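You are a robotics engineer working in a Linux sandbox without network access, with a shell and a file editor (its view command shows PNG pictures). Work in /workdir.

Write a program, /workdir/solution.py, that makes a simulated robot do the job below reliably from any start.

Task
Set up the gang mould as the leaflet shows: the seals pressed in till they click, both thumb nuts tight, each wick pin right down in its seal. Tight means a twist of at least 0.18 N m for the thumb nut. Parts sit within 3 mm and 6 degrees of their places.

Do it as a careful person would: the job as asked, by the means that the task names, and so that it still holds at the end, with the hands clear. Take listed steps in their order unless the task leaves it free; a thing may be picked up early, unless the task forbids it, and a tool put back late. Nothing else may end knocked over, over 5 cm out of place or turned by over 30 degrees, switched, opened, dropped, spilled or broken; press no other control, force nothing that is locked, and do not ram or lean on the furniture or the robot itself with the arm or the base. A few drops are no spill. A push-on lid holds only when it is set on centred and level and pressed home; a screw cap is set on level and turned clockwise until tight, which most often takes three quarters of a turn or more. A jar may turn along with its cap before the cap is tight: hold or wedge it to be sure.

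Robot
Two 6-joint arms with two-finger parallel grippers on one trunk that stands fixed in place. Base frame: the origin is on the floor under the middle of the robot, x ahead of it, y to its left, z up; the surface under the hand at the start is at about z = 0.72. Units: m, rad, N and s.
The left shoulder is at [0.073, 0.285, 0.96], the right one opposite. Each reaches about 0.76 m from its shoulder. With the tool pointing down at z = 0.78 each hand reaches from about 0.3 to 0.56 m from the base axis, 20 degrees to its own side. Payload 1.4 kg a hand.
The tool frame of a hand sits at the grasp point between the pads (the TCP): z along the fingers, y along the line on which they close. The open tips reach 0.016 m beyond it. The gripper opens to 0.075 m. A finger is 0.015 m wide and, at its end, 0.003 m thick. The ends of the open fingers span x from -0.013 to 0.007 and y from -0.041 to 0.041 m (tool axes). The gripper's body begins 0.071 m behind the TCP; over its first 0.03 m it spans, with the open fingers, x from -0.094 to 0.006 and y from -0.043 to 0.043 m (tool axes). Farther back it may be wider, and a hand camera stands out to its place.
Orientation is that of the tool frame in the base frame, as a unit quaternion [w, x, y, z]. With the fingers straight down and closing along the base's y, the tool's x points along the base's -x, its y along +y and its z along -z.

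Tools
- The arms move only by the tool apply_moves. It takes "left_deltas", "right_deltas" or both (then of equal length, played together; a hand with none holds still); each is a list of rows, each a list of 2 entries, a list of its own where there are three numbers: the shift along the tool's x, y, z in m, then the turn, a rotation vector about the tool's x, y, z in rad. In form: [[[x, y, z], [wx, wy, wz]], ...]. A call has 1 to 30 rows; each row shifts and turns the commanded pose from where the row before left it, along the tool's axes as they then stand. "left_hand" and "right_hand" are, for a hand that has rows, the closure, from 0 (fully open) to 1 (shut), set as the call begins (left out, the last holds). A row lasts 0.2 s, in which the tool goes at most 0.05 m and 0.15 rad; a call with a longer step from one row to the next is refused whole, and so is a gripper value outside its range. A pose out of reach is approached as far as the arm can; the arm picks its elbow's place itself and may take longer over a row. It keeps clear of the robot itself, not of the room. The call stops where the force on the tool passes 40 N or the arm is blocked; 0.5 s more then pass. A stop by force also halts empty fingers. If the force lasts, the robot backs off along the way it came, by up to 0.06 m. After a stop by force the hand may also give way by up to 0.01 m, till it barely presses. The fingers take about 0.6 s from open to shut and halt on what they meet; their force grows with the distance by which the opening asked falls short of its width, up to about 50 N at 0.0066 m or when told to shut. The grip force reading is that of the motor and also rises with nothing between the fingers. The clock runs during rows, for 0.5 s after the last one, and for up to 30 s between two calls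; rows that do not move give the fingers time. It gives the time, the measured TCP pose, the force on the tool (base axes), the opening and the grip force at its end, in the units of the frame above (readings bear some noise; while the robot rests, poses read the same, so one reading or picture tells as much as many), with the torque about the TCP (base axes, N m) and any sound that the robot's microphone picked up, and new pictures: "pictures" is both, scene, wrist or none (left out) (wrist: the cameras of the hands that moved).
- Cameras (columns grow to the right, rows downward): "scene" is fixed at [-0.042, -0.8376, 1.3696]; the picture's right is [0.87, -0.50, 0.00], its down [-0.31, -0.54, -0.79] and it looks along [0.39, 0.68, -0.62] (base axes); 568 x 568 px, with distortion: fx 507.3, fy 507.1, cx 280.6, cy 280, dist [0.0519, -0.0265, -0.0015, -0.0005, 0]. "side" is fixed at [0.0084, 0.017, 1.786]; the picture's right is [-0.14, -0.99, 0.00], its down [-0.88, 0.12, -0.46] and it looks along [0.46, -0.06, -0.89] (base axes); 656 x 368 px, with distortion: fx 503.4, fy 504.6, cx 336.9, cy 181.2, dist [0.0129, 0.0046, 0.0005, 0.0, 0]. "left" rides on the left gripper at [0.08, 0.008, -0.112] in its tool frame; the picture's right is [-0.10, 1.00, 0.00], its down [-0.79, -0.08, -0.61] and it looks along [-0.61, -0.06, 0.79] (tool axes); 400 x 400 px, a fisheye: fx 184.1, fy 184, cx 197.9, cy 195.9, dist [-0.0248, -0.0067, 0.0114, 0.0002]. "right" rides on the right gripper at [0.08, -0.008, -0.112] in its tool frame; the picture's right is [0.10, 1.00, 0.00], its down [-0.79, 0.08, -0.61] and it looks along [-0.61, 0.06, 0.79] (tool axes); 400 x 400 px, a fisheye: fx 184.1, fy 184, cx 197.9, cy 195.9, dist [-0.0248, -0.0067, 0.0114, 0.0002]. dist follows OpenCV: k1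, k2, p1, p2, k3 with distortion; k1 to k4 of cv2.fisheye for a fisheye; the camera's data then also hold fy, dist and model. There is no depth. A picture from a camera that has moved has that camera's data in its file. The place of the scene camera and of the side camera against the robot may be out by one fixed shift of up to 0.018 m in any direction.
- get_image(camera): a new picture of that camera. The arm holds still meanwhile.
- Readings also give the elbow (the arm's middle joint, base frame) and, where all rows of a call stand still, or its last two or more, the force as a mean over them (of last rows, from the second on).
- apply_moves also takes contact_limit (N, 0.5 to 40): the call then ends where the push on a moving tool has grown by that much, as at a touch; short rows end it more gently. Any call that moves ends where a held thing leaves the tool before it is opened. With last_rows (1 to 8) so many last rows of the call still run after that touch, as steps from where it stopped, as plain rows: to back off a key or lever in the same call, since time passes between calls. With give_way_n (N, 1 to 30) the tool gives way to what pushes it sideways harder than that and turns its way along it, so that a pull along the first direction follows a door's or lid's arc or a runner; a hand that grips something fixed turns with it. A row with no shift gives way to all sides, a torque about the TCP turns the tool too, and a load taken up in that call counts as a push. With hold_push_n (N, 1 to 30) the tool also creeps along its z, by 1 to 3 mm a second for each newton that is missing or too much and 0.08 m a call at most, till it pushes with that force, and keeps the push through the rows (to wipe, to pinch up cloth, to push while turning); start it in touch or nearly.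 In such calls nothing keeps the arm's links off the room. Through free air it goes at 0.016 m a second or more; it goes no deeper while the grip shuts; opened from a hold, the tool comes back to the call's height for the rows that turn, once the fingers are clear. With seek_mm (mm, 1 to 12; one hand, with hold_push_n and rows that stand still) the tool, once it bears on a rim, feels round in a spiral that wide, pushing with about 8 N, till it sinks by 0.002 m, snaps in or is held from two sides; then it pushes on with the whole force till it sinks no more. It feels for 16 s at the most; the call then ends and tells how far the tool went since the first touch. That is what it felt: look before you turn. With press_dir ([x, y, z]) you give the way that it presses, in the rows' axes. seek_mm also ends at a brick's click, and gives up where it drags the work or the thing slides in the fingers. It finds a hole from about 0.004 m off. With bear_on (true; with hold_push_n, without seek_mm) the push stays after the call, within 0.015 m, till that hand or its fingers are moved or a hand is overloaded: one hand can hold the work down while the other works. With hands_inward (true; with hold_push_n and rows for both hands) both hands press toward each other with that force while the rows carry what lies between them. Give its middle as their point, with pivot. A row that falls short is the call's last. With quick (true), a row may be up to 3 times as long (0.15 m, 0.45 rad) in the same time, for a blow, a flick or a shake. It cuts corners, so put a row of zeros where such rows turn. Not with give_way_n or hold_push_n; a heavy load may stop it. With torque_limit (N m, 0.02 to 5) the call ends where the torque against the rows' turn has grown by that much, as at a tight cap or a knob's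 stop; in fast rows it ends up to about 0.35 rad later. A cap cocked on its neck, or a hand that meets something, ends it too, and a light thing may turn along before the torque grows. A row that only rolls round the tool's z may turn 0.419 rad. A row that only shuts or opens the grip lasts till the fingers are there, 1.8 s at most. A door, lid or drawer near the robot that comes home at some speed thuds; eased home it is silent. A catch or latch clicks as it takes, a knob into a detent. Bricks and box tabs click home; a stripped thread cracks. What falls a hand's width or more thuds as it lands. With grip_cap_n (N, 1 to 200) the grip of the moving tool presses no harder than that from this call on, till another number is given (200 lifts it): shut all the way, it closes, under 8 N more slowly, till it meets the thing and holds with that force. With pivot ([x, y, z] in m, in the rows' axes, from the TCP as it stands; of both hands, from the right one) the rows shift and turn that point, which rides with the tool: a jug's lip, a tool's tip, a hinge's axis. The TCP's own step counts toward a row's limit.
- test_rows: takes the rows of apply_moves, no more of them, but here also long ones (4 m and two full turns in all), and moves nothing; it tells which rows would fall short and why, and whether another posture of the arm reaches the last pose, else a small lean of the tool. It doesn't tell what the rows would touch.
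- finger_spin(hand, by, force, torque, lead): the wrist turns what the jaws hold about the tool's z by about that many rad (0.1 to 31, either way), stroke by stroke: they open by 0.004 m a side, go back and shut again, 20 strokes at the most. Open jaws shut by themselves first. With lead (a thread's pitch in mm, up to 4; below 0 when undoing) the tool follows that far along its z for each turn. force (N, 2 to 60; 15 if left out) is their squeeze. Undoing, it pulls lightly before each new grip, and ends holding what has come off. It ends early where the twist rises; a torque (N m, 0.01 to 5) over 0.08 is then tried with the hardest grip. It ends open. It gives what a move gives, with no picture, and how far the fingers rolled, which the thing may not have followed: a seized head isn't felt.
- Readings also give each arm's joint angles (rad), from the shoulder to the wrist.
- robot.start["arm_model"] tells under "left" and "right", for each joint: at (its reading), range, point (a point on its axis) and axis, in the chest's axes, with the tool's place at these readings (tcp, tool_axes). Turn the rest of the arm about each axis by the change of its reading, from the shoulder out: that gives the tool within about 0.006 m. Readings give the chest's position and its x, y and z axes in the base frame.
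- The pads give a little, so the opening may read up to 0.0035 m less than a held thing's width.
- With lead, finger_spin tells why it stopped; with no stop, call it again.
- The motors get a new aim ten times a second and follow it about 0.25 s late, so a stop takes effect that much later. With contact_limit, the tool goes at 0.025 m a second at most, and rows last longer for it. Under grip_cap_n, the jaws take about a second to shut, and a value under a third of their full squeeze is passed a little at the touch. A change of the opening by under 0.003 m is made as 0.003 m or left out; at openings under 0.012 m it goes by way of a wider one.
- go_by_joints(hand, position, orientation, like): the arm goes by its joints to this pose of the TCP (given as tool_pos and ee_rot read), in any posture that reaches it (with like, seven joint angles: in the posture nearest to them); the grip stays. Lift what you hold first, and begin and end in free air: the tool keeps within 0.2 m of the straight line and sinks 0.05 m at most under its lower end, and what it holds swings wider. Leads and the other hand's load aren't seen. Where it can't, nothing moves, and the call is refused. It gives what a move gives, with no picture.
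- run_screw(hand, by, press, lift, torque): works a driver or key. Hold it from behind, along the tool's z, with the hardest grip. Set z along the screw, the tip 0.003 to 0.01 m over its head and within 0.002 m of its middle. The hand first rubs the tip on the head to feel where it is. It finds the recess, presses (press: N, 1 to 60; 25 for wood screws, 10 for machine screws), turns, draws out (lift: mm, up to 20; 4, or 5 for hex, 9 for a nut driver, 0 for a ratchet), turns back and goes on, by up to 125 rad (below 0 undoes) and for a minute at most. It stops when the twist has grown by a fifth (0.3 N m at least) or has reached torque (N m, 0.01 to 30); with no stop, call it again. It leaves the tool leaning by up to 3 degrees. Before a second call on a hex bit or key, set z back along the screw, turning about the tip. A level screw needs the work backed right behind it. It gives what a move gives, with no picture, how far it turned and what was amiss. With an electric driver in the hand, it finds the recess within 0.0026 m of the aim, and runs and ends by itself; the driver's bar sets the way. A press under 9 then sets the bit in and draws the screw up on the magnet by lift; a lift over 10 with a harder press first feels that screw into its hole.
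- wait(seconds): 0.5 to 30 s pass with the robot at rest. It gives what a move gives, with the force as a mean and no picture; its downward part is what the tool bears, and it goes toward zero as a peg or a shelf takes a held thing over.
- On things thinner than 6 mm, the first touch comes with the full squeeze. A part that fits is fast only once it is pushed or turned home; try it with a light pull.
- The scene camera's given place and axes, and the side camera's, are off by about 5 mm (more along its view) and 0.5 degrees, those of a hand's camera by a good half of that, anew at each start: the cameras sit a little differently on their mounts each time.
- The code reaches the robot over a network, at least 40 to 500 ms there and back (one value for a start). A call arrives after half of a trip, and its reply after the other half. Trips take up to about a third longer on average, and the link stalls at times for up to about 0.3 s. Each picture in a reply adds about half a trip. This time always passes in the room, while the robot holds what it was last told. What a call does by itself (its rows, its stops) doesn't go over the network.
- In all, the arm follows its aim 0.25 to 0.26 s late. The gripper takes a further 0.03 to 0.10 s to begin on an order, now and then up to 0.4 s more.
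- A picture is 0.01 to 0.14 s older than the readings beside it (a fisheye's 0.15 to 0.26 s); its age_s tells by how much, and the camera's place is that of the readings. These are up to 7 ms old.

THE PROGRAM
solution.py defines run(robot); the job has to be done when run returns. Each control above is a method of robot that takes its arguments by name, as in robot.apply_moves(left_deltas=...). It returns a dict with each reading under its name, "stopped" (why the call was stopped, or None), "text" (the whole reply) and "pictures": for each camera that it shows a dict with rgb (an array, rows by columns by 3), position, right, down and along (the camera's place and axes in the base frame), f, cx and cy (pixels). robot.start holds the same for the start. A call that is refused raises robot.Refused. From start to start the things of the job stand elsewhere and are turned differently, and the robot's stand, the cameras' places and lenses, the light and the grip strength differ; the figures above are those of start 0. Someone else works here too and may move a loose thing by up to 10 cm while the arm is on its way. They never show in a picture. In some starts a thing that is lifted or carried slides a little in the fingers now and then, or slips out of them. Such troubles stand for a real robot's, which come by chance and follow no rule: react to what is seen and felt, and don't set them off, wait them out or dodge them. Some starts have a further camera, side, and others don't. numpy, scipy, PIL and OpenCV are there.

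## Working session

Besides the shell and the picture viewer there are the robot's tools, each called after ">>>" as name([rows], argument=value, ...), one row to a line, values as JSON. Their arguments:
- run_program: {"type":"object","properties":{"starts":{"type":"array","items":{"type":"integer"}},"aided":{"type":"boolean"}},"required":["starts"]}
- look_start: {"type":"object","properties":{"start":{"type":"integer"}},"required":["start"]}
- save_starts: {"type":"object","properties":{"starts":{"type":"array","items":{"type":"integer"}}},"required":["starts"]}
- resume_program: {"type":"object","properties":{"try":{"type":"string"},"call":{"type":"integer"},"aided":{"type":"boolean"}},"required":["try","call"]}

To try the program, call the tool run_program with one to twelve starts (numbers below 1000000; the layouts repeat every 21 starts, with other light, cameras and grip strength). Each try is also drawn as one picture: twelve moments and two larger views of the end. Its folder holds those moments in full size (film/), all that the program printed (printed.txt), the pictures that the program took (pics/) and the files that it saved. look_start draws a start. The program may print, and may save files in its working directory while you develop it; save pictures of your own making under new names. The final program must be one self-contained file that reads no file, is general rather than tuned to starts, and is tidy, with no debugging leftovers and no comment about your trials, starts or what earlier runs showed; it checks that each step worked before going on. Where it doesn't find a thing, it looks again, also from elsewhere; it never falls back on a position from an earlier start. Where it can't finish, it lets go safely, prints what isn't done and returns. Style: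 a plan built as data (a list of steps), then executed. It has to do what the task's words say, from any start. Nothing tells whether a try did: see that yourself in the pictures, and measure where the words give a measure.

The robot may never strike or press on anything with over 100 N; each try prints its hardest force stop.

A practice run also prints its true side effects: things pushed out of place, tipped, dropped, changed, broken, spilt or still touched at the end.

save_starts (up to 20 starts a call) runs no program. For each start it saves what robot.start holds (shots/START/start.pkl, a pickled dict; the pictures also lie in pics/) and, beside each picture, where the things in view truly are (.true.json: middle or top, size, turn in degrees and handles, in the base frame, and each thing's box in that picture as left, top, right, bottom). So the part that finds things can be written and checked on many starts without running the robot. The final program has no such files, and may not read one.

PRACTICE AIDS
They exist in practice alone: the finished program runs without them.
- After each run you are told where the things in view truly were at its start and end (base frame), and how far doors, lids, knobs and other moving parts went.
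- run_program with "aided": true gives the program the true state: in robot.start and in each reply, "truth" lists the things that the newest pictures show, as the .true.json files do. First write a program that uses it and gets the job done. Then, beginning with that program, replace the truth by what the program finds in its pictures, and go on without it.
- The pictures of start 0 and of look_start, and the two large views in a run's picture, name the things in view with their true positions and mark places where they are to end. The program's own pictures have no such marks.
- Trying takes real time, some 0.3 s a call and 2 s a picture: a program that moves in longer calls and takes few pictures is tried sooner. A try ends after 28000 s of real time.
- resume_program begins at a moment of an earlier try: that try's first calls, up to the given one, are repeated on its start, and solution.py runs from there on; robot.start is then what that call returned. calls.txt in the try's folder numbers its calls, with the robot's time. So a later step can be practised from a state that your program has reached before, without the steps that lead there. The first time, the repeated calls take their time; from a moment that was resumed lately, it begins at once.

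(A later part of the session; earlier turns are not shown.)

View /workdir/tmp/z271.png

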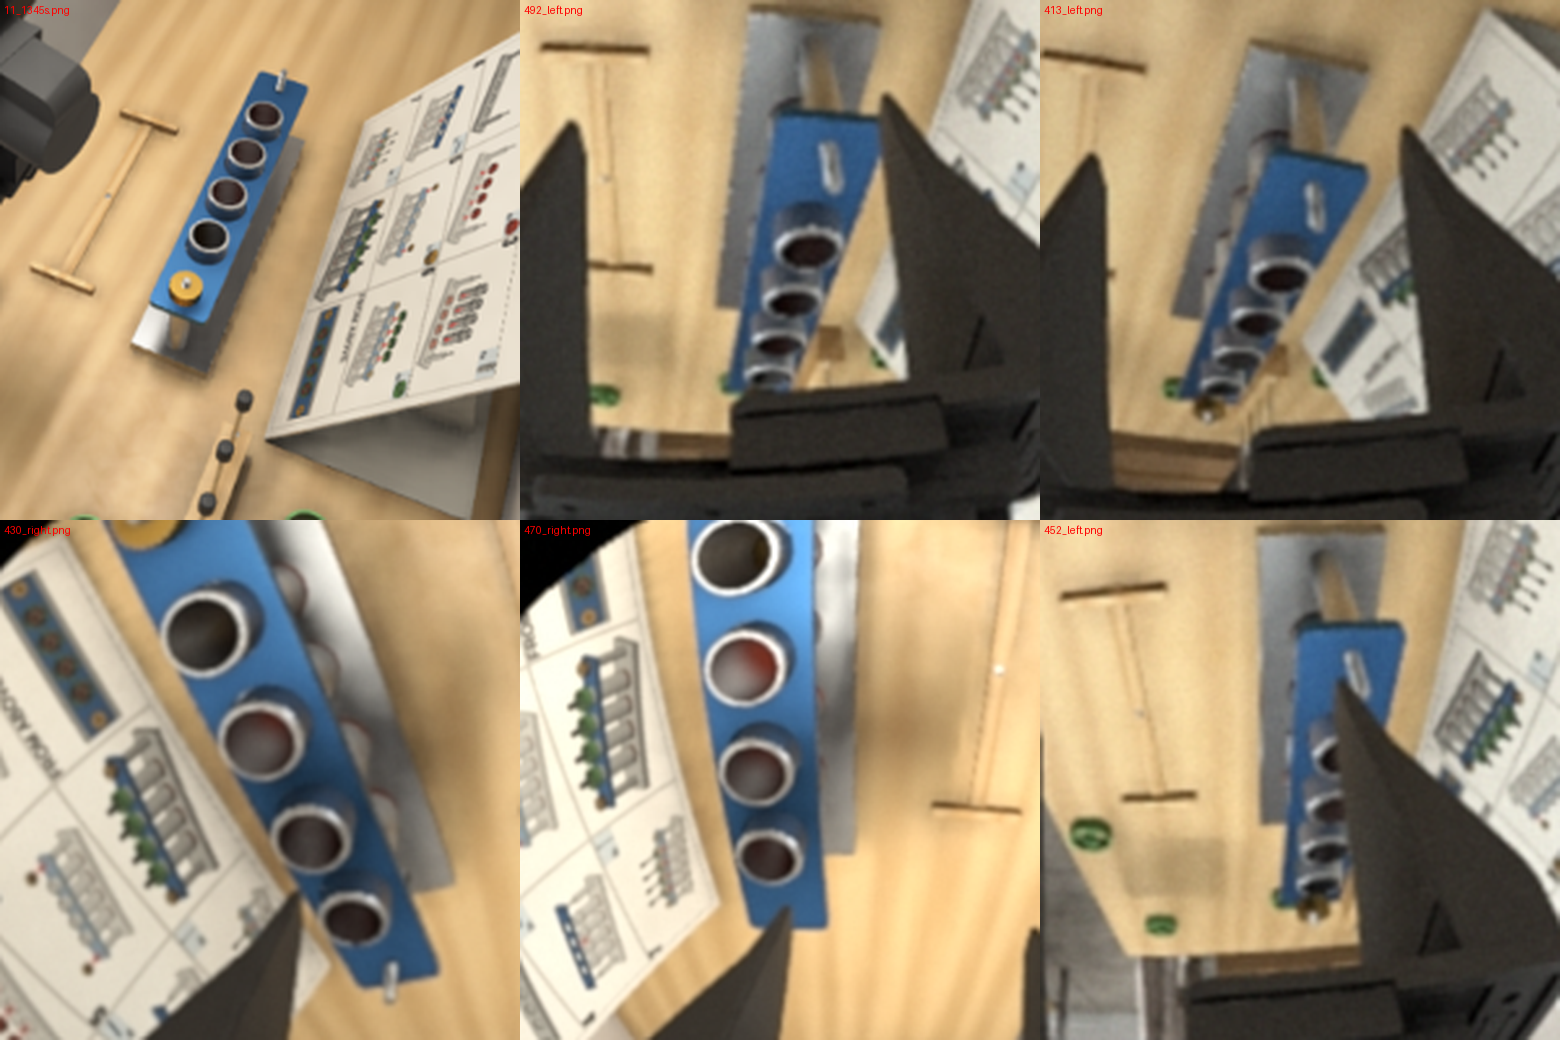

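```bash
cd /workdir && cat s/f_paths.py; cat s/g_bench.py
```

```text
# ---------------------------------------------------------------- keeping clear of things


def load_balls(shape, in_hand):
    """Balls that fill a held thing, in the tool's frame."""
    balls = []
    for _, y, hx, hy, radius, z0, z1 in shape.solids:
        size = min(max(radius, hx), max((z1 - z0) / 2, 0.004))
        ring = [(np.cos(a), np.sin(a)) for a in np.arange(8) * np.pi / 4] if radius > size else [(0, 0)]
        spots = [(u * (radius - size), y + v * (radius - size)) for u, v in ring] if radius else \
            product((size - hx, hx - size), np.linspace(size - hy, hy - size, 20))
        heights = np.linspace(z0 + size, z1 - size, int((z1 - z0) / max(size, 0.01) + 0.7) or 1)
        balls += [[*carry(in_hand, [*spot, z]), size] for spot in spots for z in heights]
    return np.array(balls)


def clearance(tools, balls, things):
    """The least gap between balls that ride on each tool pose and the table or the (shape, pose) pairs."""
    centres = carry(np.nan_to_num(tools), balls[:, :3])
    gaps = np.minimum((centres[..., 2] - TABLE - balls[:, 3]).min(-1) + 0.004, 0.05)
    for shape, pose in things:
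        local = carry(inv(pose), centres)
        reach = abs(shape.solids[:, :2]) + shape.solids[:, 2:4] + shape.solids[:, 4:5]
        near = (abs(local[..., :2]) < reach.max(0) + balls[:, 3:] + 0.05).all(-1)
        gap = np.full(near.shape, 0.05)
        gap[near] = shape.distance(local[near])
        gaps = np.minimum(gaps, np.where(near, gap - balls[:, 3], 0.05).min(-1))
    return gaps


def line(start, end, count=12):
    """Tool poses on the straight way between two poses."""
    part = np.linspace(0, 1, count + 1)[1:, None]
    poses = start @ rigid(part * six_of(inv(start) @ end) * [0, 0, 0, 1, 1, 1])
    poses[:, :3, 3] = place_of(start) + part * (place_of(end) - place_of(start))
    return poses


def find_way(arm, goal, balls, things):
    """Joint angles of a short way from the arm's aim to the goal that keeps clear of the things.

    Ways grow out from both ends, first upward and then at random, till two of them can be joined.
    """
    def gaps(path):
        return clearance(arm.tool(path), balls, things)

    def length(path):
        travel = norm(np.diff(place_of(forward(arm.side, path)), axis=0)).sum()
        return travel + 0.15 * abs(np.diff(path, axis=0)).max(1).sum()

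    def leg(a, b):
        return np.linspace(a, b, int(length(np.array([a, b])) / 0.008) + 2)

    def clear(path, care):
        poses = forward(arm.side, path)
        near_ends = [0.7 * max(gap, 0.0) - 0.002 * (gap < 0.002) + 0.25 * care * norm(place_of(poses - pose))
                     for gap, pose in zip(end_gaps, end_poses)]
        return (arm.room(path).min() >= least_room
                and (gaps(path) >= np.minimum(np.minimum(*near_ends), 0.015 * care) + min(end_gaps.min(), 0)).all())

    def upward(q):
        pose = forward(arm.side, q)
        inward = (SHOULDER[arm.side] - place_of(pose)) * [1, 1, 0]
        for up, back in list(product((0, 0.025, 0.05, 0.08, 0.12, 0.17), (0, 0.1, 0.25, 0.4)))[1:]:
            stop = inverse(arm.side, shift(up * Z + back * inward) @ pose)
            if not arm.room(stop) > 0.02:
                stop = inverse(arm.side, shift(back * inward) @ pose) - [0, 2 * up, 0, 0, 0, 0]
            yield stop

    def random_stop(q):
        six = dice.normal(size=6) * [1, 1, 1, 4, 4, 4] * dice.uniform(0.01, 0.05)
        return inverse(arm.side, shift(0.01 * Z) @ forward(arm.side, q) @ rigid(six))

    ends = np.array([arm.aim, goal])
    end_poses, end_gaps, least_room = forward(arm.side, ends), gaps(ends), min(0.01, arm.room(ends).min()) - 1e-6
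    if clear(leg(*ends), 1):
        return leg(*ends)
    dice, trees = np.random.default_rng(0), [[end[None]] for end in ends]
    for stage, care in enumerate(np.r_[np.linspace(1, 0.35, 5), [0.35] * 5]):
        for tree in trees:
            ways = [tree[int(len(tree) * dice.random() ** 2)] for _ in range(40)]
            stops = [(way, random_stop(way[-1])) for way in ways] if stage else product(tree[:1], upward(tree[0][-1]))
            tree += [np.vstack([way, leg(way[-1], stop)]) for way, stop in stops
                     if arm.room(stop) > 0.01 and clear(leg(way[-1], stop), care)]
            tips = np.array([way[-1] for way in tree])
            tree[:] = [tree[i] for i in np.argsort(-gaps(tips) - 0.2 * arm.tool(tips)[:, 2, 3])]
        pairs = product(*[tree[:10] if stage else tree for tree in trees])
        for first, last in sorted(pairs, key=lambda pair: length(np.vstack([pair[0], pair[1][::-1]]))):
            middle = leg(first[-1], last[-1])
            if clear(middle[::4], care) and clear(middle, care):
                note('way', stage) if stage else None  #D
                return np.vstack([first, middle, last[::-1]])
    raise Trouble(f"there is no free way for the {arm.side} hand")


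# ---------------------------------------------------------------- the bench and what stands on it

BACK_OFF = 0.04
HAND = Shape([block(0.1, 0.05, -0.25, 0.02)])
PITCHES = np.arange(-25, 66, 5) * DEG
ALL_PITCHES = np.arange(-180, 180, 5) * DEG
YAWS = np.arange(-180, 180, 10) * DEG


def grips(height, yaws=(0,), places=(0,), pitches=PITCHES):
    """Poses in the tool's frame of a part that is gripped at that height, for each lean of the hand."""
    return inv([shift([0, y, height]) @ leaning(yaw, pitch) @ shift(-TIP)
                for yaw, y, pitch in product(yaws, places, pitches)])


@dataclass(eq=False)
class Kind:
    """A kind of part: how it is found, gripped and seated."""
    name: str
    count: int
    shape: Shape
    spot: tuple  # colour, height, and the radii of the spot and of its surround
    holds: np.ndarray
    width: float  # across the fingers
    squeeze: float
    seat: float  # height of its foot in the mould
    entry: float  # length of the straight way down into its seat
    exit: float = 0.012  # length of the straight way up from where it waits
    foot: float = 0.0  # height of its foot while it waits
    weight: float = 0.1
    yaws: tuple = tuple(YAWS)  # turns about its axis that leave it the same
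    squashes: tuple = (1.0,)  # shares of its width that may be left in the grip
    rests: tuple = (0,)  # tilts of its axis at which it comes to rest, in degrees; first that on its side
    leeway: float = 0.0  # a tilt from which it safely falls upright, in degrees
    key: callable = None  # the colour by which its silhouette is seen


@dataclass(eq=False)
class Part:
    kind: Kind
    pose: np.ndarray
    home: np.ndarray = None  # where it was taken from
    seat: np.ndarray = None  # where it has been brought
    clicked: bool = False
    seated: bool = False
    doubtful: bool = False  # it may lie another way up than its pose tells

    @property
    def body(self):
        return self.kind.shape, self.pose

    @property
    def middle(self):
        return carry(self.pose, self.kind.shape.solids[0, 5:].mean() * Z)


SEALS = Kind("seal", 4, SEAL, (redness, 0.013, (0, 0.014), (0.024, 0.034)), grips(0.015),
             width=0.031, squeeze=16, seat=0.012, entry=0.004, squashes=(1.0, 0.95, 0.9, 0.85))
TUBES = Kind("tube", 4, TUBE, (darkness, 0.104, (0, 0.013), (0.018, 0.026)), grips(0.085),
             width=0.038, squeeze=200, seat=0.02, entry=0.0105, weight=1.3)
PLATES = Kind("plate", 1, PLATE, (blueness, 0.008, (0, 0.025), ()),
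              grips(0, (-90 * DEG, 90 * DEG), np.arange(-2, 3) * 0.027),
              width=0.056, squeeze=200, seat=0.096, entry=0.0375, foot=PLATE_REST - TABLE, weight=2.7, yaws=(0.0,))
NUTS = Kind("nut", 2, NUT, (brassiness, 0.015, (0.004, 0.013), (0.021, 0.03)), grips(0.012),
            width=0.029, squeeze=25, seat=0.104, entry=0.0295, weight=0.7)
CAPS = Kind("cap", 4, CAP, (greenness, 0.013, (0.01, 0.022), (0.03, 0.04)), grips(0.0075),
            width=0.046, squeeze=20, seat=0.1165, entry=0.0075, squashes=(1.0, 0.97, 0.94))
PINS = Kind("pin", 4, PIN, (darkness, 0.141, (0, 0.006), (0.012, 0.02)), grips(PIN_HEAD),
            width=0.012, squeeze=200, seat=0.015, entry=0.1205, exit=0.05, foot=0.004)
KINDS = (PLATES, PINS, TUBES, SEALS, CAPS, NUTS)


def fallen(kind, shape, pitches=ALL_PITCHES, **changes):
    """The kind that a part has while it does not stand upright."""
    return replace(kind, shape=shape, holds=grips(shape.middle, pitches=pitches), foot=0.0, exit=0.012, **changes)


FALLEN = {
    SEALS: fallen(SEALS, Tumbled(SEAL, 0.005, [(0.008, 1, 0.002)]),
                  key=redness, rests=(113, 0, 90, 180), leeway=35, width=0.036),
    TUBES: fallen(TUBES, Tumbled(TUBE, 0.09), np.arange(-65, 121, 5) * DEG,
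                  key=greyness, rests=(87, 0, 180), leeway=8, spot=(greyness, 0.022, (0, 0.015), (0.032, 0.042))),
    NUTS: fallen(NUTS, Tumbled(NUT, 0.013, [(0.0204, 1, 0.0036), (0, -1, 0.0036)]),
                 key=brassiness, rests=(90, 0, 49, 180), leeway=18),
    CAPS: fallen(CAPS, Tumbled(CAP, 0.0075, [(0.017, 1, 0.0035), (0.009, -1, 0.002)]),
                 key=greenness, rests=(90, 0, 180), leeway=35),
    PINS: fallen(PINS, Tumbled(PIN, 0.135),
                 key=greyness, rests=(88, 75, 100), spot=(darkness, 0.008, (0, 0.006), (0.014, 0.022))),
}
# A plate that is off its rest is taken by the web between its middle holes, and goes back there first.
STRAY_PLATES = replace(PLATES, holds=grips(0.0045), width=0.0165, foot=0.0, exit=0.03, yaws=(0.0, np.pi))
TWO_FACED = (SEALS, NUTS, CAPS)  # from afar these look the same upside down
UPRIGHT = {lying: kind for kind, lying in FALLEN.items()}

PARK = (0.27, 0.36, 0.98, 0, 0)  # x, y, z, yaw and pitch (degrees) of the left hand; the right is its mirror image
LOOKOUTS = np.array([(0.36, 0.32, 0.95, 0, -5), (0.48, 0.36, 0.96, 10, 20), (0.46, 0.26, 0.95, -45, 15),
                     (0.42, 0.10, 0.94, -80, 10), (0.38, -0.04, 0.94, -45, 18), (0.33, 0.04, 0.94, -25, -3),
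                     (0.47, 0.07, 0.94, -10, 22), (0.40, 0.14, 0.95, 25, 10)])
DETOURS = np.array([(0, 0, 0, 0, 0), (-0.01, 0.02, 0.01, 10, 3), (-0.02, 0, 0.02, -10, 6)])


def posture(arm, x, y, z, yaw, pitch):
    s = np.sign(SHOULDER[arm.side][1])
    return inverse(arm.side, shift([x, s * y, z]) @ leaning(s * yaw * DEG, pitch * DEG))


class Bench:
    """Both arms, and where everything is as far as the pictures tell."""

    def __init__(self, robot):
        self.robot = robot
        self.arms = [Arm(robot, side) for side in SHOULDER]
        self.base = self.leaflet = self.rack = self.rest = None
        self.parts = []
        self.mirages = []  # places where a part seemed to be, but was not
        self.dropped = set()  # names of the kinds of which a part has fallen
        self.searches = 0

    def lookouts(self):
        """The places to look from, a little different for each search."""
        self.searches += 1
        return LOOKOUTS + DETOURS[(self.searches - 1) % len(DETOURS)]

    def survey(self):
        """Calibrates both arms and finds everything on the table."""
        views, lookouts = {}, self.lookouts()
        for arm in self.arms:
            arm.errors = ERROR_MEAN
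            arm.anchor(posture(arm, *PARK))
        for arm in self.arms:
            views[arm] = []
            for lookout in lookouts:
                arm.glide([posture(arm, *lookout)])
                views[arm].append(arm.snap())
            arm.glide([posture(arm, *PARK)])
            arm.calibrate_mount(views[arm])
        everything = sum(views.values(), [])
        self.rest = find_plate(everything, PLATE_REST)
        for rough, arm in product((True, False), self.arms):
            calibrate(arm, views[arm], [(PLATE, self.rest)], rough)
        self.base = find_base(everything, self.rest)
        for arm in self.arms:
            calibrate(arm, views[arm], [(PLATE, self.rest), (BASE, self.base)], False)
        self.leaflet = find_leaflet(everything, self.base)
        self.rack = find_rack(self.spots(everything, PINS))
        self.parts = [Part(PLATES, self.rest)]
        for y in RACK_HOLES:
            self.parts.append(Part(PINS, self.match(everything, PINS, self.rack @ shift([0, y, PINS.foot])).pose))
        self.find_loose(everything)
        if any(map(self.missing, KINDS)):
            self.look_again()

    def match(self, views, kind, pose, rise=1e-5, scales=(3, 2, 1.5, 1), blockers=()):
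        """Fits a part that stands upright near a pose; `rise` is how far its height may be out."""
        shape = RACKED_PIN if kind is PINS else kind.shape
        slack = spread(0.004, rise, 0.03 if kind is STRAY_PLATES else 1e-5, 0.015 if shape is PLATE else 1e-5)
        return fit(views, [(shape, pose)], slack, scales, blockers=blockers)

    def missing(self, kind):
        return kind.count - sum(part.kind.name == kind.name for part in self.parts)

    def find_standing(self, views, kind):
        """The parts of this kind that seem to stand upright, the likeliest first."""
        blockers = [part.body for part in self.parts]
        if kind is PLATES:
            kind, guesses = STRAY_PLATES, [find_plate(views, TABLE + rise) for rise in (0.005, 0.12)]
            matches = [self.match(views, kind, guess, 0.01, (8, 6, 5, 4, 3, 2, 1.5, 1), blockers) for guess in guesses]
        else:
            spots = best_spots(self.spots(views, kind), self.missing(kind) + 6, 0.15)
            matches = [self.match(views, kind, standing(*xy, TABLE + kind.foot), blockers=blockers) for xy in spots]
        for match in matches: note('  found', kind.name, mm(place_of(match.pose)), match.count, f2(match.support), f2([tilt_of(match.pose) / DEG, yaw_of(match.pose) / DEG]))  #D
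        matches.sort(key=lambda match: -match.support)
        return [Part(kind, match.pose) for match in matches if match.support > 0.48]

    def lying_spots(self, views, kind):
        """For each cell, how clearly the views show a fallen part on the table, the base or the plate there."""
        floors = self.floor(GRID) - TABLE
        rises = [0] if kind.name == "tube" else [rise for rise in (0, 0.018, 0.104) if rise < floors.max() + 0.005]
        scores = sum(self.spots(views, kind, rise) * (abs(floors - rise) < 0.005) for rise in rises)
        for place in self.mirages:
            scores[norm(GRID - place) < 0.025] *= 0.6
        return scores

    def find_fallen(self, views, kind):
        """The parts of this kind that seem to lie about, the likeliest first."""
        lying, found = FALLEN[kind], []
        scores = self.lying_spots(views, lying)
        for part in self.parts:
            scores[norm(GRID - part.middle[:2]) < 0.015 * (part.kind is kind)] = 0
        for xy in best_spots(scores, self.missing(kind) + 2, 0.2):
            foot = np.r_[xy, self.floor(xy)]
            near = sorted(views, key=lambda view: norm(view.eye - foot) + (not view.shows(view.project(foot))))[:4]
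            agreement, pose = ways_of_lying(near, lying, foot, self.obstacles())[0]
            found.append((scores[norm(GRID - xy) < MM].max() + 0.5 * agreement, Part(lying, pose, doubtful=True)))
            note('  lying', kind.name, mm(foot), f2([found[-1][0], agreement, tilt_of(pose) / DEG]))  #D
        return [part for _, part in sorted(found, key=lambda pair: -pair[0])]

    def floor(self, xy):
        """The height of the table, the base or the plate at these places."""
        heights = np.full(xy.shape[:-1], TABLE)
        for shape, pose in [(BASE, self.base)] + [part.body for part in self.parts if part.kind is PLATES]:
            _, _, hx, hy, _, _, top = shape.solids[0]
            over = (abs((xy - pose[:2, 3]) @ pose[:2, :2]) < [hx, hy]).all(-1)
            heights = np.where(over, pose[2, 3] + top, heights)
        return heights

    def find_loose(self, views):
        """Finds the parts that are missing, and anew those that are free. One that may have fallen is doubtful."""
        held = [arm.part for arm in self.arms]
        for kind in KINDS:
            before = [part for part in self.loose(kind) if not part.kind.foot and part not in held]
            self.parts = [part for part in self.parts if part not in before]
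            for search in (self.find_standing, self.find_fallen)[:1 + (kind in FALLEN)]:
                for part in search(views, kind) if self.missing(kind) else ():
                    taken = self.fixtures()[:2] + [other.body for other in self.parts if other not in held]
                    if self.missing(kind) and clearance(shift(part.middle), np.zeros((1, 4)), taken) > 0.001:
                        known = any(norm(place_of(old.pose - part.pose)) < 0.02
                                    for old in before if old.kind is kind and not old.doubtful)
                        part.doubtful |= kind in TWO_FACED and kind.name in self.dropped and not known
                        self.parts.append(part)

    def look_again(self):
        """Finds the loose parts once more, with every hand that is free."""
        views, lookouts = [], self.lookouts()
        for arm in self.arms:
            if not arm.part:
                self.park(self.other(arm))
                for lookout in lookouts:
                    with suppress(Trouble):
                        self.travel(arm, arm.tool(posture(arm, *lookout)))
                        arm.open_to(FULL_OPENING)
                        views.append(self.look(arm))
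        self.find_loose(views)

    def spots(self, views, kind, rise=0.0):
        colour, height, inner, outer = kind.spot
        scores = spot_map(views, colour, TABLE + rise + height, inner, outer).astype(np.float32)
        local = carry(inv(self.base), np.concatenate([GRID, 0 * GRID[..., :1]], -1))
        return scores * ((abs(local[..., 0] - 0.035) < 0.29) & (abs(local[..., 1] - 0.02) < 0.6))

    @property
    def edge(self):
        """How far ahead the table begins."""
        return self.base[0, 3] - 0.255

    def other(self, arm):
        return next(a for a in self.arms if a is not arm)

    def fixtures(self):
        return [(BASE, self.base), (LEAFLET, self.leaflet), (RACK, self.rack), (REST, self.rest)]

    def obstacles(self, but=None):
        return self.fixtures() + [part.body for part in self.parts if part is not but]

    def loose(self, kind):
        return [part for part in self.parts if part.kind.name == kind.name and part.seat is None]

    def seat(self, kind, y):
        return self.base @ shift([0, y, kind.seat])

    def brought_to(self, seat):
        return next((part for part in self.parts if part.seat is not None and np.allclose(part.seat, seat)), None)

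    def landmarks(self):
        return [(BASE, self.base)] + [part.body for part in self.parts
                                      if part.pose is self.rest or part.seated and part.kind in (PLATES, TUBES, CAPS)]

    def look(self, arm):
        """A picture whose camera pose is pinned to the mould, if enough of the mould shows."""
        view = arm.snap()
        view.mask_hand(arm.mount)
        view.pose = arm.camera()
        if arm.part:
            arm.part.pose = arm.tool() @ arm.hold
        before = view.pose  #D
        match = sight(view, self.landmarks(), (0.002, 0.006), (3, 2, 1.5, 1, 1), [part.body for part in self.parts])
        note('   look', len(LOG) - 1, match and (match.count, f2(match.support), mm(carry(view.pose @ inv(before), place_of(arm.tool())) - place_of(arm.tool()))))  #D
        if match:
            arm.sightings.append((view.q, view.pose, match.covariance))
            arm.calibrate()
            arm.nearby = np.eye(4)
            arm.nearby = view.pose @ inv(arm.camera())
        keep_view((len(LOG) - 1, {**view.__dict__, 'rgb': cv2.imencode('.png', view.rgb)[1], 'clear': cv2.imencode('.png', view.clear)[1]}, arm.mount, [(p.kind.name, p.pose) for p in self.parts], self.base))  #D
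        return view

    def travel(self, arm, tool):
        """Takes the hand, and what it holds, by a free way to a pose."""
        step = six_of(inv(arm.tool()) @ tool)
        if norm(step[:3]) > 0.1 or norm(step[3:]) > 0.3:
            arm.nearby = np.eye(4)
        if arm.room(arm.joints_for(tool)) < -0.07:
            raise Trouble(f"the {arm.side} hand cannot reach")
        balls = np.vstack([finger_balls(max(arm.opening, FULL_OPENING * (1 - arm.closure))), BODY_BALLS])
        if arm.part:
            balls = np.vstack([balls, load_balls(arm.part.kind.shape, arm.hold)])
        things = self.obstacles(arm.part) + [(HAND, self.other(arm).tool())]
        arm.glide(find_way(arm, arm.joints_for(tool), balls, things))

    def park(self, arm):
        arm.nearby = np.eye(4)
        if abs(arm.aim - posture(arm, *PARK)).max() > 0.1:
            self.travel(arm, arm.tool(posture(arm, *PARK)))

    def rate(self, arm, holds, poses, rise, opening, things):
        """The cost of having a part at each of the poses, for each way of holding it; infinite if impossible."""
        tools = poses[None] @ inv(holds)[:, None]
        lowest = carry(tools, TIP)[..., 2] - abs(tools[..., 2, 1]) * opening / 2
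        able = (tools[..., 2, 2] < -0.35) & (abs(tools[..., 2, 1]) < 0.55) & (lowest > TABLE + 0.0035)
        costs, tools = np.full(able.shape, np.inf), tools[able]
        stops = np.stack([tools, shift(rise / 2 * Z) @ tools, shift(rise * Z) @ tools, tools @ shift(-BACK_OFF * Z)], 1)
        q = arm.joints_for(stops)
        room = arm.room(q).min(-1)
        sight_lines = carry(tools, np.linspace(place_of(arm.mount) - BACK_OFF * Z, TIP, 16))
        able[able] = reached = (room > 0.02) & (TRUNK.distance(sight_lines).min(-1) > 0.024)
        if reached.any():
            tools, stops, q, room = tools[reached], stops[reached], q[reached], room[reached]
            fingers, bulk = (clearance(stops, balls, things).min(-1) for balls in (finger_balls(opening), BODY_BALLS))
            pitch, backward = np.arccos(np.minimum(-tools[:, 2, 2], 1)), np.maximum(tools[:, 2, 0], 0)
            costs[able] = np.where((fingers > 0) & (bulk > 0), 0, np.inf) + (
                np.exp(-fingers / 0.003) + 2 * np.exp(-bulk / 0.006) + 2 * np.exp(-room / 0.08)
                + 1.5 * pitch ** 2 + 5 * backward + 0.08 * q[:, 0, 5] ** 2)
            for setback in arm.setbacks:
                apart = norm(six_of(inv(setback) @ tools) / [0.08, 0.08, 0.08, 0.3, 0.3, 0.3])
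                costs[able] += np.exp(-apart ** 2)
        off_centre = norm(carry(inv(holds), TIP)[:, :2])
        return costs + (off_centre[:, None] / 0.041) ** 4
```

```bash
cd /workdir && sed -n 1,250p s/h_handling.py
```

```text
# ---------------------------------------------------------------- taking and placing

HOVER = 0.006
SLIDES = [(down * MM, sideways * MM, tilt)  # ways in which a part may have moved between the fingers
          for tilt, sideways, down in product((0, -0.1, 0.1), (0, -4, 4), (0, 4, 8, -4))]
NUDGES = [MM * max(k - 1, 0) ** 0.5 * 0.7 * np.array([np.cos(2.4 * k), np.sin(2.4 * k), 0]) for k in range(16)]


@dataclass
class Move:
    """One way to carry a part: by which arm, in which hold, turned how at the start, and to which pose."""
    cost: float
    arm: Arm
    part: Part
    hold: np.ndarray
    yaw: float
    goal: np.ndarray
    final: bool


class Handler(Bench):
    """Takes parts up and brings them to their places."""

    def taking(self, arm, kind, pose, things):
        """The cost of taking a standing part up, or of setting it down, for each hold and turn."""
        return self.rate(arm, kind.holds, pose @ turn(2, kind.yaws), kind.exit, kind.width + 0.016, things)

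    def best_move(self, parts, goals):
        """The best way to bring one of the parts to one of the goals: (pose, costs by arm, further cost, final)."""
        kind, moves = parts[0].kind, []
        for arm, part in product(self.arms, parts):
            first = self.taking(arm, kind, part.pose, self.obstacles(part))
            for pose, costs, further, final in goals:
                total = first.min(1) + costs[arm].min(1)
                k = total.argmin()
                moves.append(Move(total[k] + further, arm, part, kind.holds[k], kind.yaws[first[k].argmin()],
                                  pose @ turn(2, kind.yaws[costs[arm][k].argmin()]), final))
        return min(moves, key=lambda move: move.cost)

    def stopovers(self, kind, seating):
        """Goals on the table from which a hand can bring a part on to its seat."""
        goals = []
        for spot in self.free_spots():
            costs = {arm: self.taking(arm, kind, spot, self.obstacles() + [(MOULD, self.base)]) for arm in self.arms}
            onward = min((costs[arm].min(1) + seating[arm].min(1)).min() for arm in self.arms)
            goals.append((spot, costs, onward + 0.5, False))
        return goals

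    def layings(self, part, tilts, holds=None):
        """Goals at which a fallen part touches the table at one of those tilts (degrees), the first being the best.

        It costs more to lay it so that it could roll toward the table's edge.
        """
        kind, things, goals = part.kind, self.obstacles(part), []
        kind = kind if holds is None else replace(kind, holds=holds)
        for spot, tilt in product(self.free_spots(part)[:3], tilts):
            for yaw in YAWS[::3] if tilt % 180 else [0]:
                pose = spot @ turn(2, yaw) @ kind.shape.lying(tilt * DEG)
                if clearance(shift(0.015 * Z) @ pose, load_balls(kind.shape, np.eye(4)), things) > 0.012:
                    costs = {arm: self.taking(arm, kind, pose, things) for arm in self.arms}
                    rolling = (60 < tilt < 120) * abs(pose[1, 2]) * np.exp((self.edge - spot[0, 3]) / 0.08)
                    goals.append((pose, costs, 3 * abs(tilt - tilts[0]) * DEG + 5 * rolling, False))
        return goals

    def best_turn(self, part, seat):
        """The best move that stands a fallen part up, or lays it so that the next can. A pin goes on to its seat."""
        kind, side = part.kind, part.kind.rests[0]
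        if kind.leeway:
            goals = self.layings(part, (0, kind.leeway / 2, kind.leeway))
        else:
            awkward = np.where((ALL_PITCHES < 0) | (ALL_PITCHES > PITCHES[-1]), np.inf, 0)[:, None]
            goals = [(seat, {arm: costs + awkward for arm, costs in self.seating(kind, seat, part).items()}, 0, True)]
        for tilts in [(side, side + 7), (180,)] if kind.leeway else [(side,)]:
            onward = {arm: np.min([costs[arm].min(1) + further for _, costs, further, _ in goals], 0)
                      for arm in self.arms}
            for pose, costs, further, _ in self.layings(part, tilts):
                later = min((costs[arm].min(1) + onward[arm]).min() for arm in self.arms)
                goals.append((pose, costs, further + 1 + later, False))
        return self.best_move([part], goals)

    def best_return(self, plate):
        """The best move that takes a stray plate to its rest, if need be with one edge ahead."""
        goals = []
        for tilt in np.arange(-2, 3) * 16 * DEG:
            pose = self.rest @ shift(0.028 * abs(np.sin(tilt)) * Z) @ turn(1, tilt)
            costs = {arm: self.taking(arm, plate.kind, pose, self.obstacles(plate)) for arm in self.arms}
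            goals.append((pose, costs, 3 * abs(tilt), False))
        return self.best_move([plate], goals)

    def seating(self, kind, seat, part=None):
        """For each arm, the cost of seating a part for each hold and turn."""
        return {arm: self.rate(arm, kind.holds, seat @ turn(2, kind.yaws), kind.entry + 4 * HOVER, kind.width + 0.008,
                               self.obstacles(part)) for arm in self.arms}

    def choose(self, kind, seat):
        """The best move that brings a part of this kind to the seat, or nearer to that. A fallen part comes first."""
        for part in self.loose(kind):
            if part.doubtful:
                self.inspect(part)
        astray = self.brought_to(seat)
        parts = [astray] if astray else self.loose(kind)
        if not parts:
            raise Trouble(f"no {kind.name} is in sight")
        upright = [part for part in parts if part.kind is kind]
        for part in parts:
            if part not in upright:
                move = self.best_return(part) if kind is PLATES else self.best_turn(part, seat)
                if move.cost < np.inf:
                    return move
                if not upright:  # it may not be what or where it seems
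                    self.mirages.append(part.middle[:2])
                    self.lose(part)
        if upright:
            seating = self.seating(kind, seat, astray)
            goals = [(seat, seating, 0, True)]
            move = self.best_move(upright, goals)
            if move.cost > 2.2 and not kind.foot and not astray:
                move = self.best_move(upright, goals + self.stopovers(kind, seating))
            if move.cost < np.inf:
                return move
        raise OutOfReach(f"no hand can bring a {kind.name} to its place")

    def bring_out(self):
        """Moves the parts that the growing mould would hide from the hands to free places."""
        def cost(part, things):
            return min(self.taking(arm, part.kind, part.pose, things).min() for arm in self.arms)

        lasting = self.fixtures() + [pin.body for pin in self.loose(PINS)]
        for part in self.loose(TUBES) + self.loose(NUTS) + self.loose(CAPS):
            later = cost(part, lasting + [(MOULD, self.base)])
            if later > 1.2 and later > cost(part, lasting) + 0.4:
                seating = self.seating(part.kind, self.seat(part.kind, 0))
                move = self.best_move([part], self.stopovers(part.kind, seating))
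                note('out', part.kind.name, f2([later, move.cost]), mm(place_of(part.pose)), mm(place_of(move.goal)))  #D
                if move.cost < np.inf:
                    self.pick(move.arm, part, move.hold, move.yaw)
                    self.set_down(move.arm, move.goal)

    def free_spots(self, but=None):
        """A few places on the table, within both hands' reach, with nothing near them."""
        cells = np.array(list(product(np.arange(0.28, 0.47, 0.015), np.arange(-0.3, 0.3, 0.015), [TABLE])))
        gaps = np.min([shape.distance(carry(inv(pose), cells + 0.01 * Z)) for shape, pose in self.obstacles(but)], 0)
        scores = np.minimum(gaps, 0.07) - 0.1 * abs(cells[:, 1]) - 0.1 * abs(cells[:, 0] - 0.36)
        scores[(gaps < 0.04) | (cells[:, 0] < self.edge + 0.035)] = -1
        spots = []
        while len(spots) < 5 and scores.max() > -1:
            spots.append(cells[scores.argmax()])
            scores[norm(cells - spots[-1]) < 0.06] = -1
        return [shift(spot) for spot in spots]

    def others(self, part):
        return [(RACK, self.rack)] * (part.kind is not PINS) + [other.body for other in self.parts if other is not part]

    def locate(self, part, view, least=0.42):
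        """Measures a part in a close view, in which at least that share of its edges has to show."""
        lying = part.kind in UPRIGHT
        if lying:
            match = fit_tumbled([view.keyed(part.kind.key)], *part.body, self.others(part))
        else:
            rise = 0.0012 if part.kind is PINS or part.seated else 0.003
            match = self.match([view], part.kind, part.pose, rise, (6, 4, 3, 2, 1.5, 1), self.others(part))
        note('   locate', part.kind.name, match.count, f2(match.support), mm(place_of(match.pose) - place_of(part.pose)))  #D
        if match.support < least * (0.6 if lying else 1):
            self.lose(part)
            raise Trouble(f"the {part.kind.name} is not where it was")
        part.pose = match.pose

    def close_views(self, part, count):
        """Slanting views of a part from close by and from different sides; none if no hand gets near it."""
        holds = shift(0.035 * Z) @ grips(0.01, pitches=np.arange(0, 51, 10) * DEG)
        poses = standing(*part.middle, YAWS)
        costs = {arm: self.rate(arm, holds, poses, 0.02, FULL_OPENING, self.obstacles()) for arm in self.arms}
        arm = min(self.arms, key=lambda arm: costs[arm].min())
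        for _ in range(count if costs[arm].min() < np.inf else 0):
            self.park(self.other(arm))
            k, j = np.unravel_index(costs[arm].argmin(), costs[arm].shape)
            costs[arm] += 3 * np.exp(-((YAWS - YAWS[j]) / 0.7) ** 2)
            arm.open_to(FULL_OPENING)
            self.travel(arm, poses[j] @ inv(holds[k]))
            yield self.look(arm)

    def inspect(self, part):
        """Finds out which way up a part lies. Of two ways that look alike, that nearer to the expected one counts."""
        lying = FALLEN.get(part.kind, part.kind)
        expected, views = part.middle[:2], list(self.close_views(part, 3))
        part.doubtful = False
        if not views:
            part.kind, part.pose = UPRIGHT[lying], standing(*expected, self.floor(expected))
            return
        scores = self.lying_spots(views, lying) * np.exp(-(norm(GRID - expected) / 0.07) ** 2)
        for other in self.parts:
            scores[norm(GRID - other.middle[:2]) < 0.022 * (other is not part and other.kind.name == lying.name)] = 0
        xy = (best_spots(scores, 1, 0.15) + [expected])[0]
        ways = ways_of_lying(views, lying, np.r_[xy, self.floor(xy)], self.others(part))
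        likely = 0.04 * part.pose[:3, 2] + 0.1 * Z * (lying.name not in self.dropped)
        agreement, pose = max(ways, key=lambda way: way[0] + way[1][:3, 2] @ likely)
        note('inspect', len(LOG) - 1, lying.name, mm(expected), mm(xy), [f2([a, tilt_of(p) / DEG]) for a, p in ways[:4]], f2(agreement))  #D
        part.kind, part.pose = lying, pose
        if agreement < 0.5:
            self.mirages.append(expected)
            self.lose(part)
            raise Trouble(f"the {lying.name} is not where it seemed to be")
        if tilt_of(pose) < 0.3:
            part.kind, part.pose = UPRIGHT[lying], standing(*place_of(pose))

    def lose(self, part):
        """Forgets where a part is. One that was lost at its seat will be looked for there first."""
        if part.seat is None or norm(place_of(part.pose - part.seat)[:2]) > 0.04:
            self.parts.remove(part)
        else:
            part.pose, part.seated = part.seat, False

    def measure_hold(self, arm, with_point=False):
        """Measures how the part lies between the fingers; returns the view.

        A pin's lean shows only with its point over bare table; None is returned till it is known well.
        """
        view, part = self.look(arm), arm.part
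        frame, up = arm.tool() @ shift(TIP), arm.hold[:3, 2]
        slack = np.diag(np.square([0.0015, 0.0005, 0.0015, 0.008, 0.025, 0.008]))
        if part.kind is PINS:
            slack = np.diag(np.square([0.0004, 0.0005, 0.0004, 0.008, 1e-4, 0.008]))
            slack[:3, :3] += np.outer(up, up) * 0.002 ** 2
        slides = rigid([[*(sideways * np.cross(Y, up) - down * up), 0, tilt, 0]
                        for down, sideways, tilt in (SLIDES[:4] if part.kind is PINS else SLIDES)])
        bodies = [(part.kind.shape, arm.tool() @ np.diag([1, share, 1, 1]) @ arm.hold) for share in part.kind.squashes]
        match = best_fit(view, bodies, slack, frame, self.others(part), slides)
        note('   hold', match.count, f2(match.support), mm(six_of(inv(frame) @ match.pose)), mm(arm.opening), 'tip', mm(carry(inv(arm.hold), TIP)))  #D
        if match.support < 0.3 and part.kind is not PINS:
            raise Trouble(f"the {part.kind.name} is not seen in the hand")
        match.covariance[4, 4] += 0.05 ** 2
        correction = pull_to_rod_end(view, match, match.pose @ shift(-TIP) @ arm.hold) if with_point else 0
        if correction < np.inf:
            arm.hold = shift(TIP) @ inv(frame) @ match.pose @ shift(-TIP) @ arm.hold
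            part.pose = arm.tool() @ arm.hold
        return view if correction < 0.008 else None

    def take_hold(self, arm, kind, tool):
        """Shuts the fingers on a part; tells whether they have it by the right width.

        A seal is first held lightly, so that the finger tips can slide down onto its flange.
        """
        for rise in (0, 0.003):
            arm.settle(shift(rise * Z) @ tool)
            arm.grip(4 if kind is SEALS else kind.squeeze)
            note('   gripped', mm(arm.opening), arm.reading[arm.side + '_grasp_force'])  #D
            if arm.opening < kind.width + 0.0015:
                break
            arm.open_to(kind.width + 0.016)
            arm.send([STILL] * 2)
```

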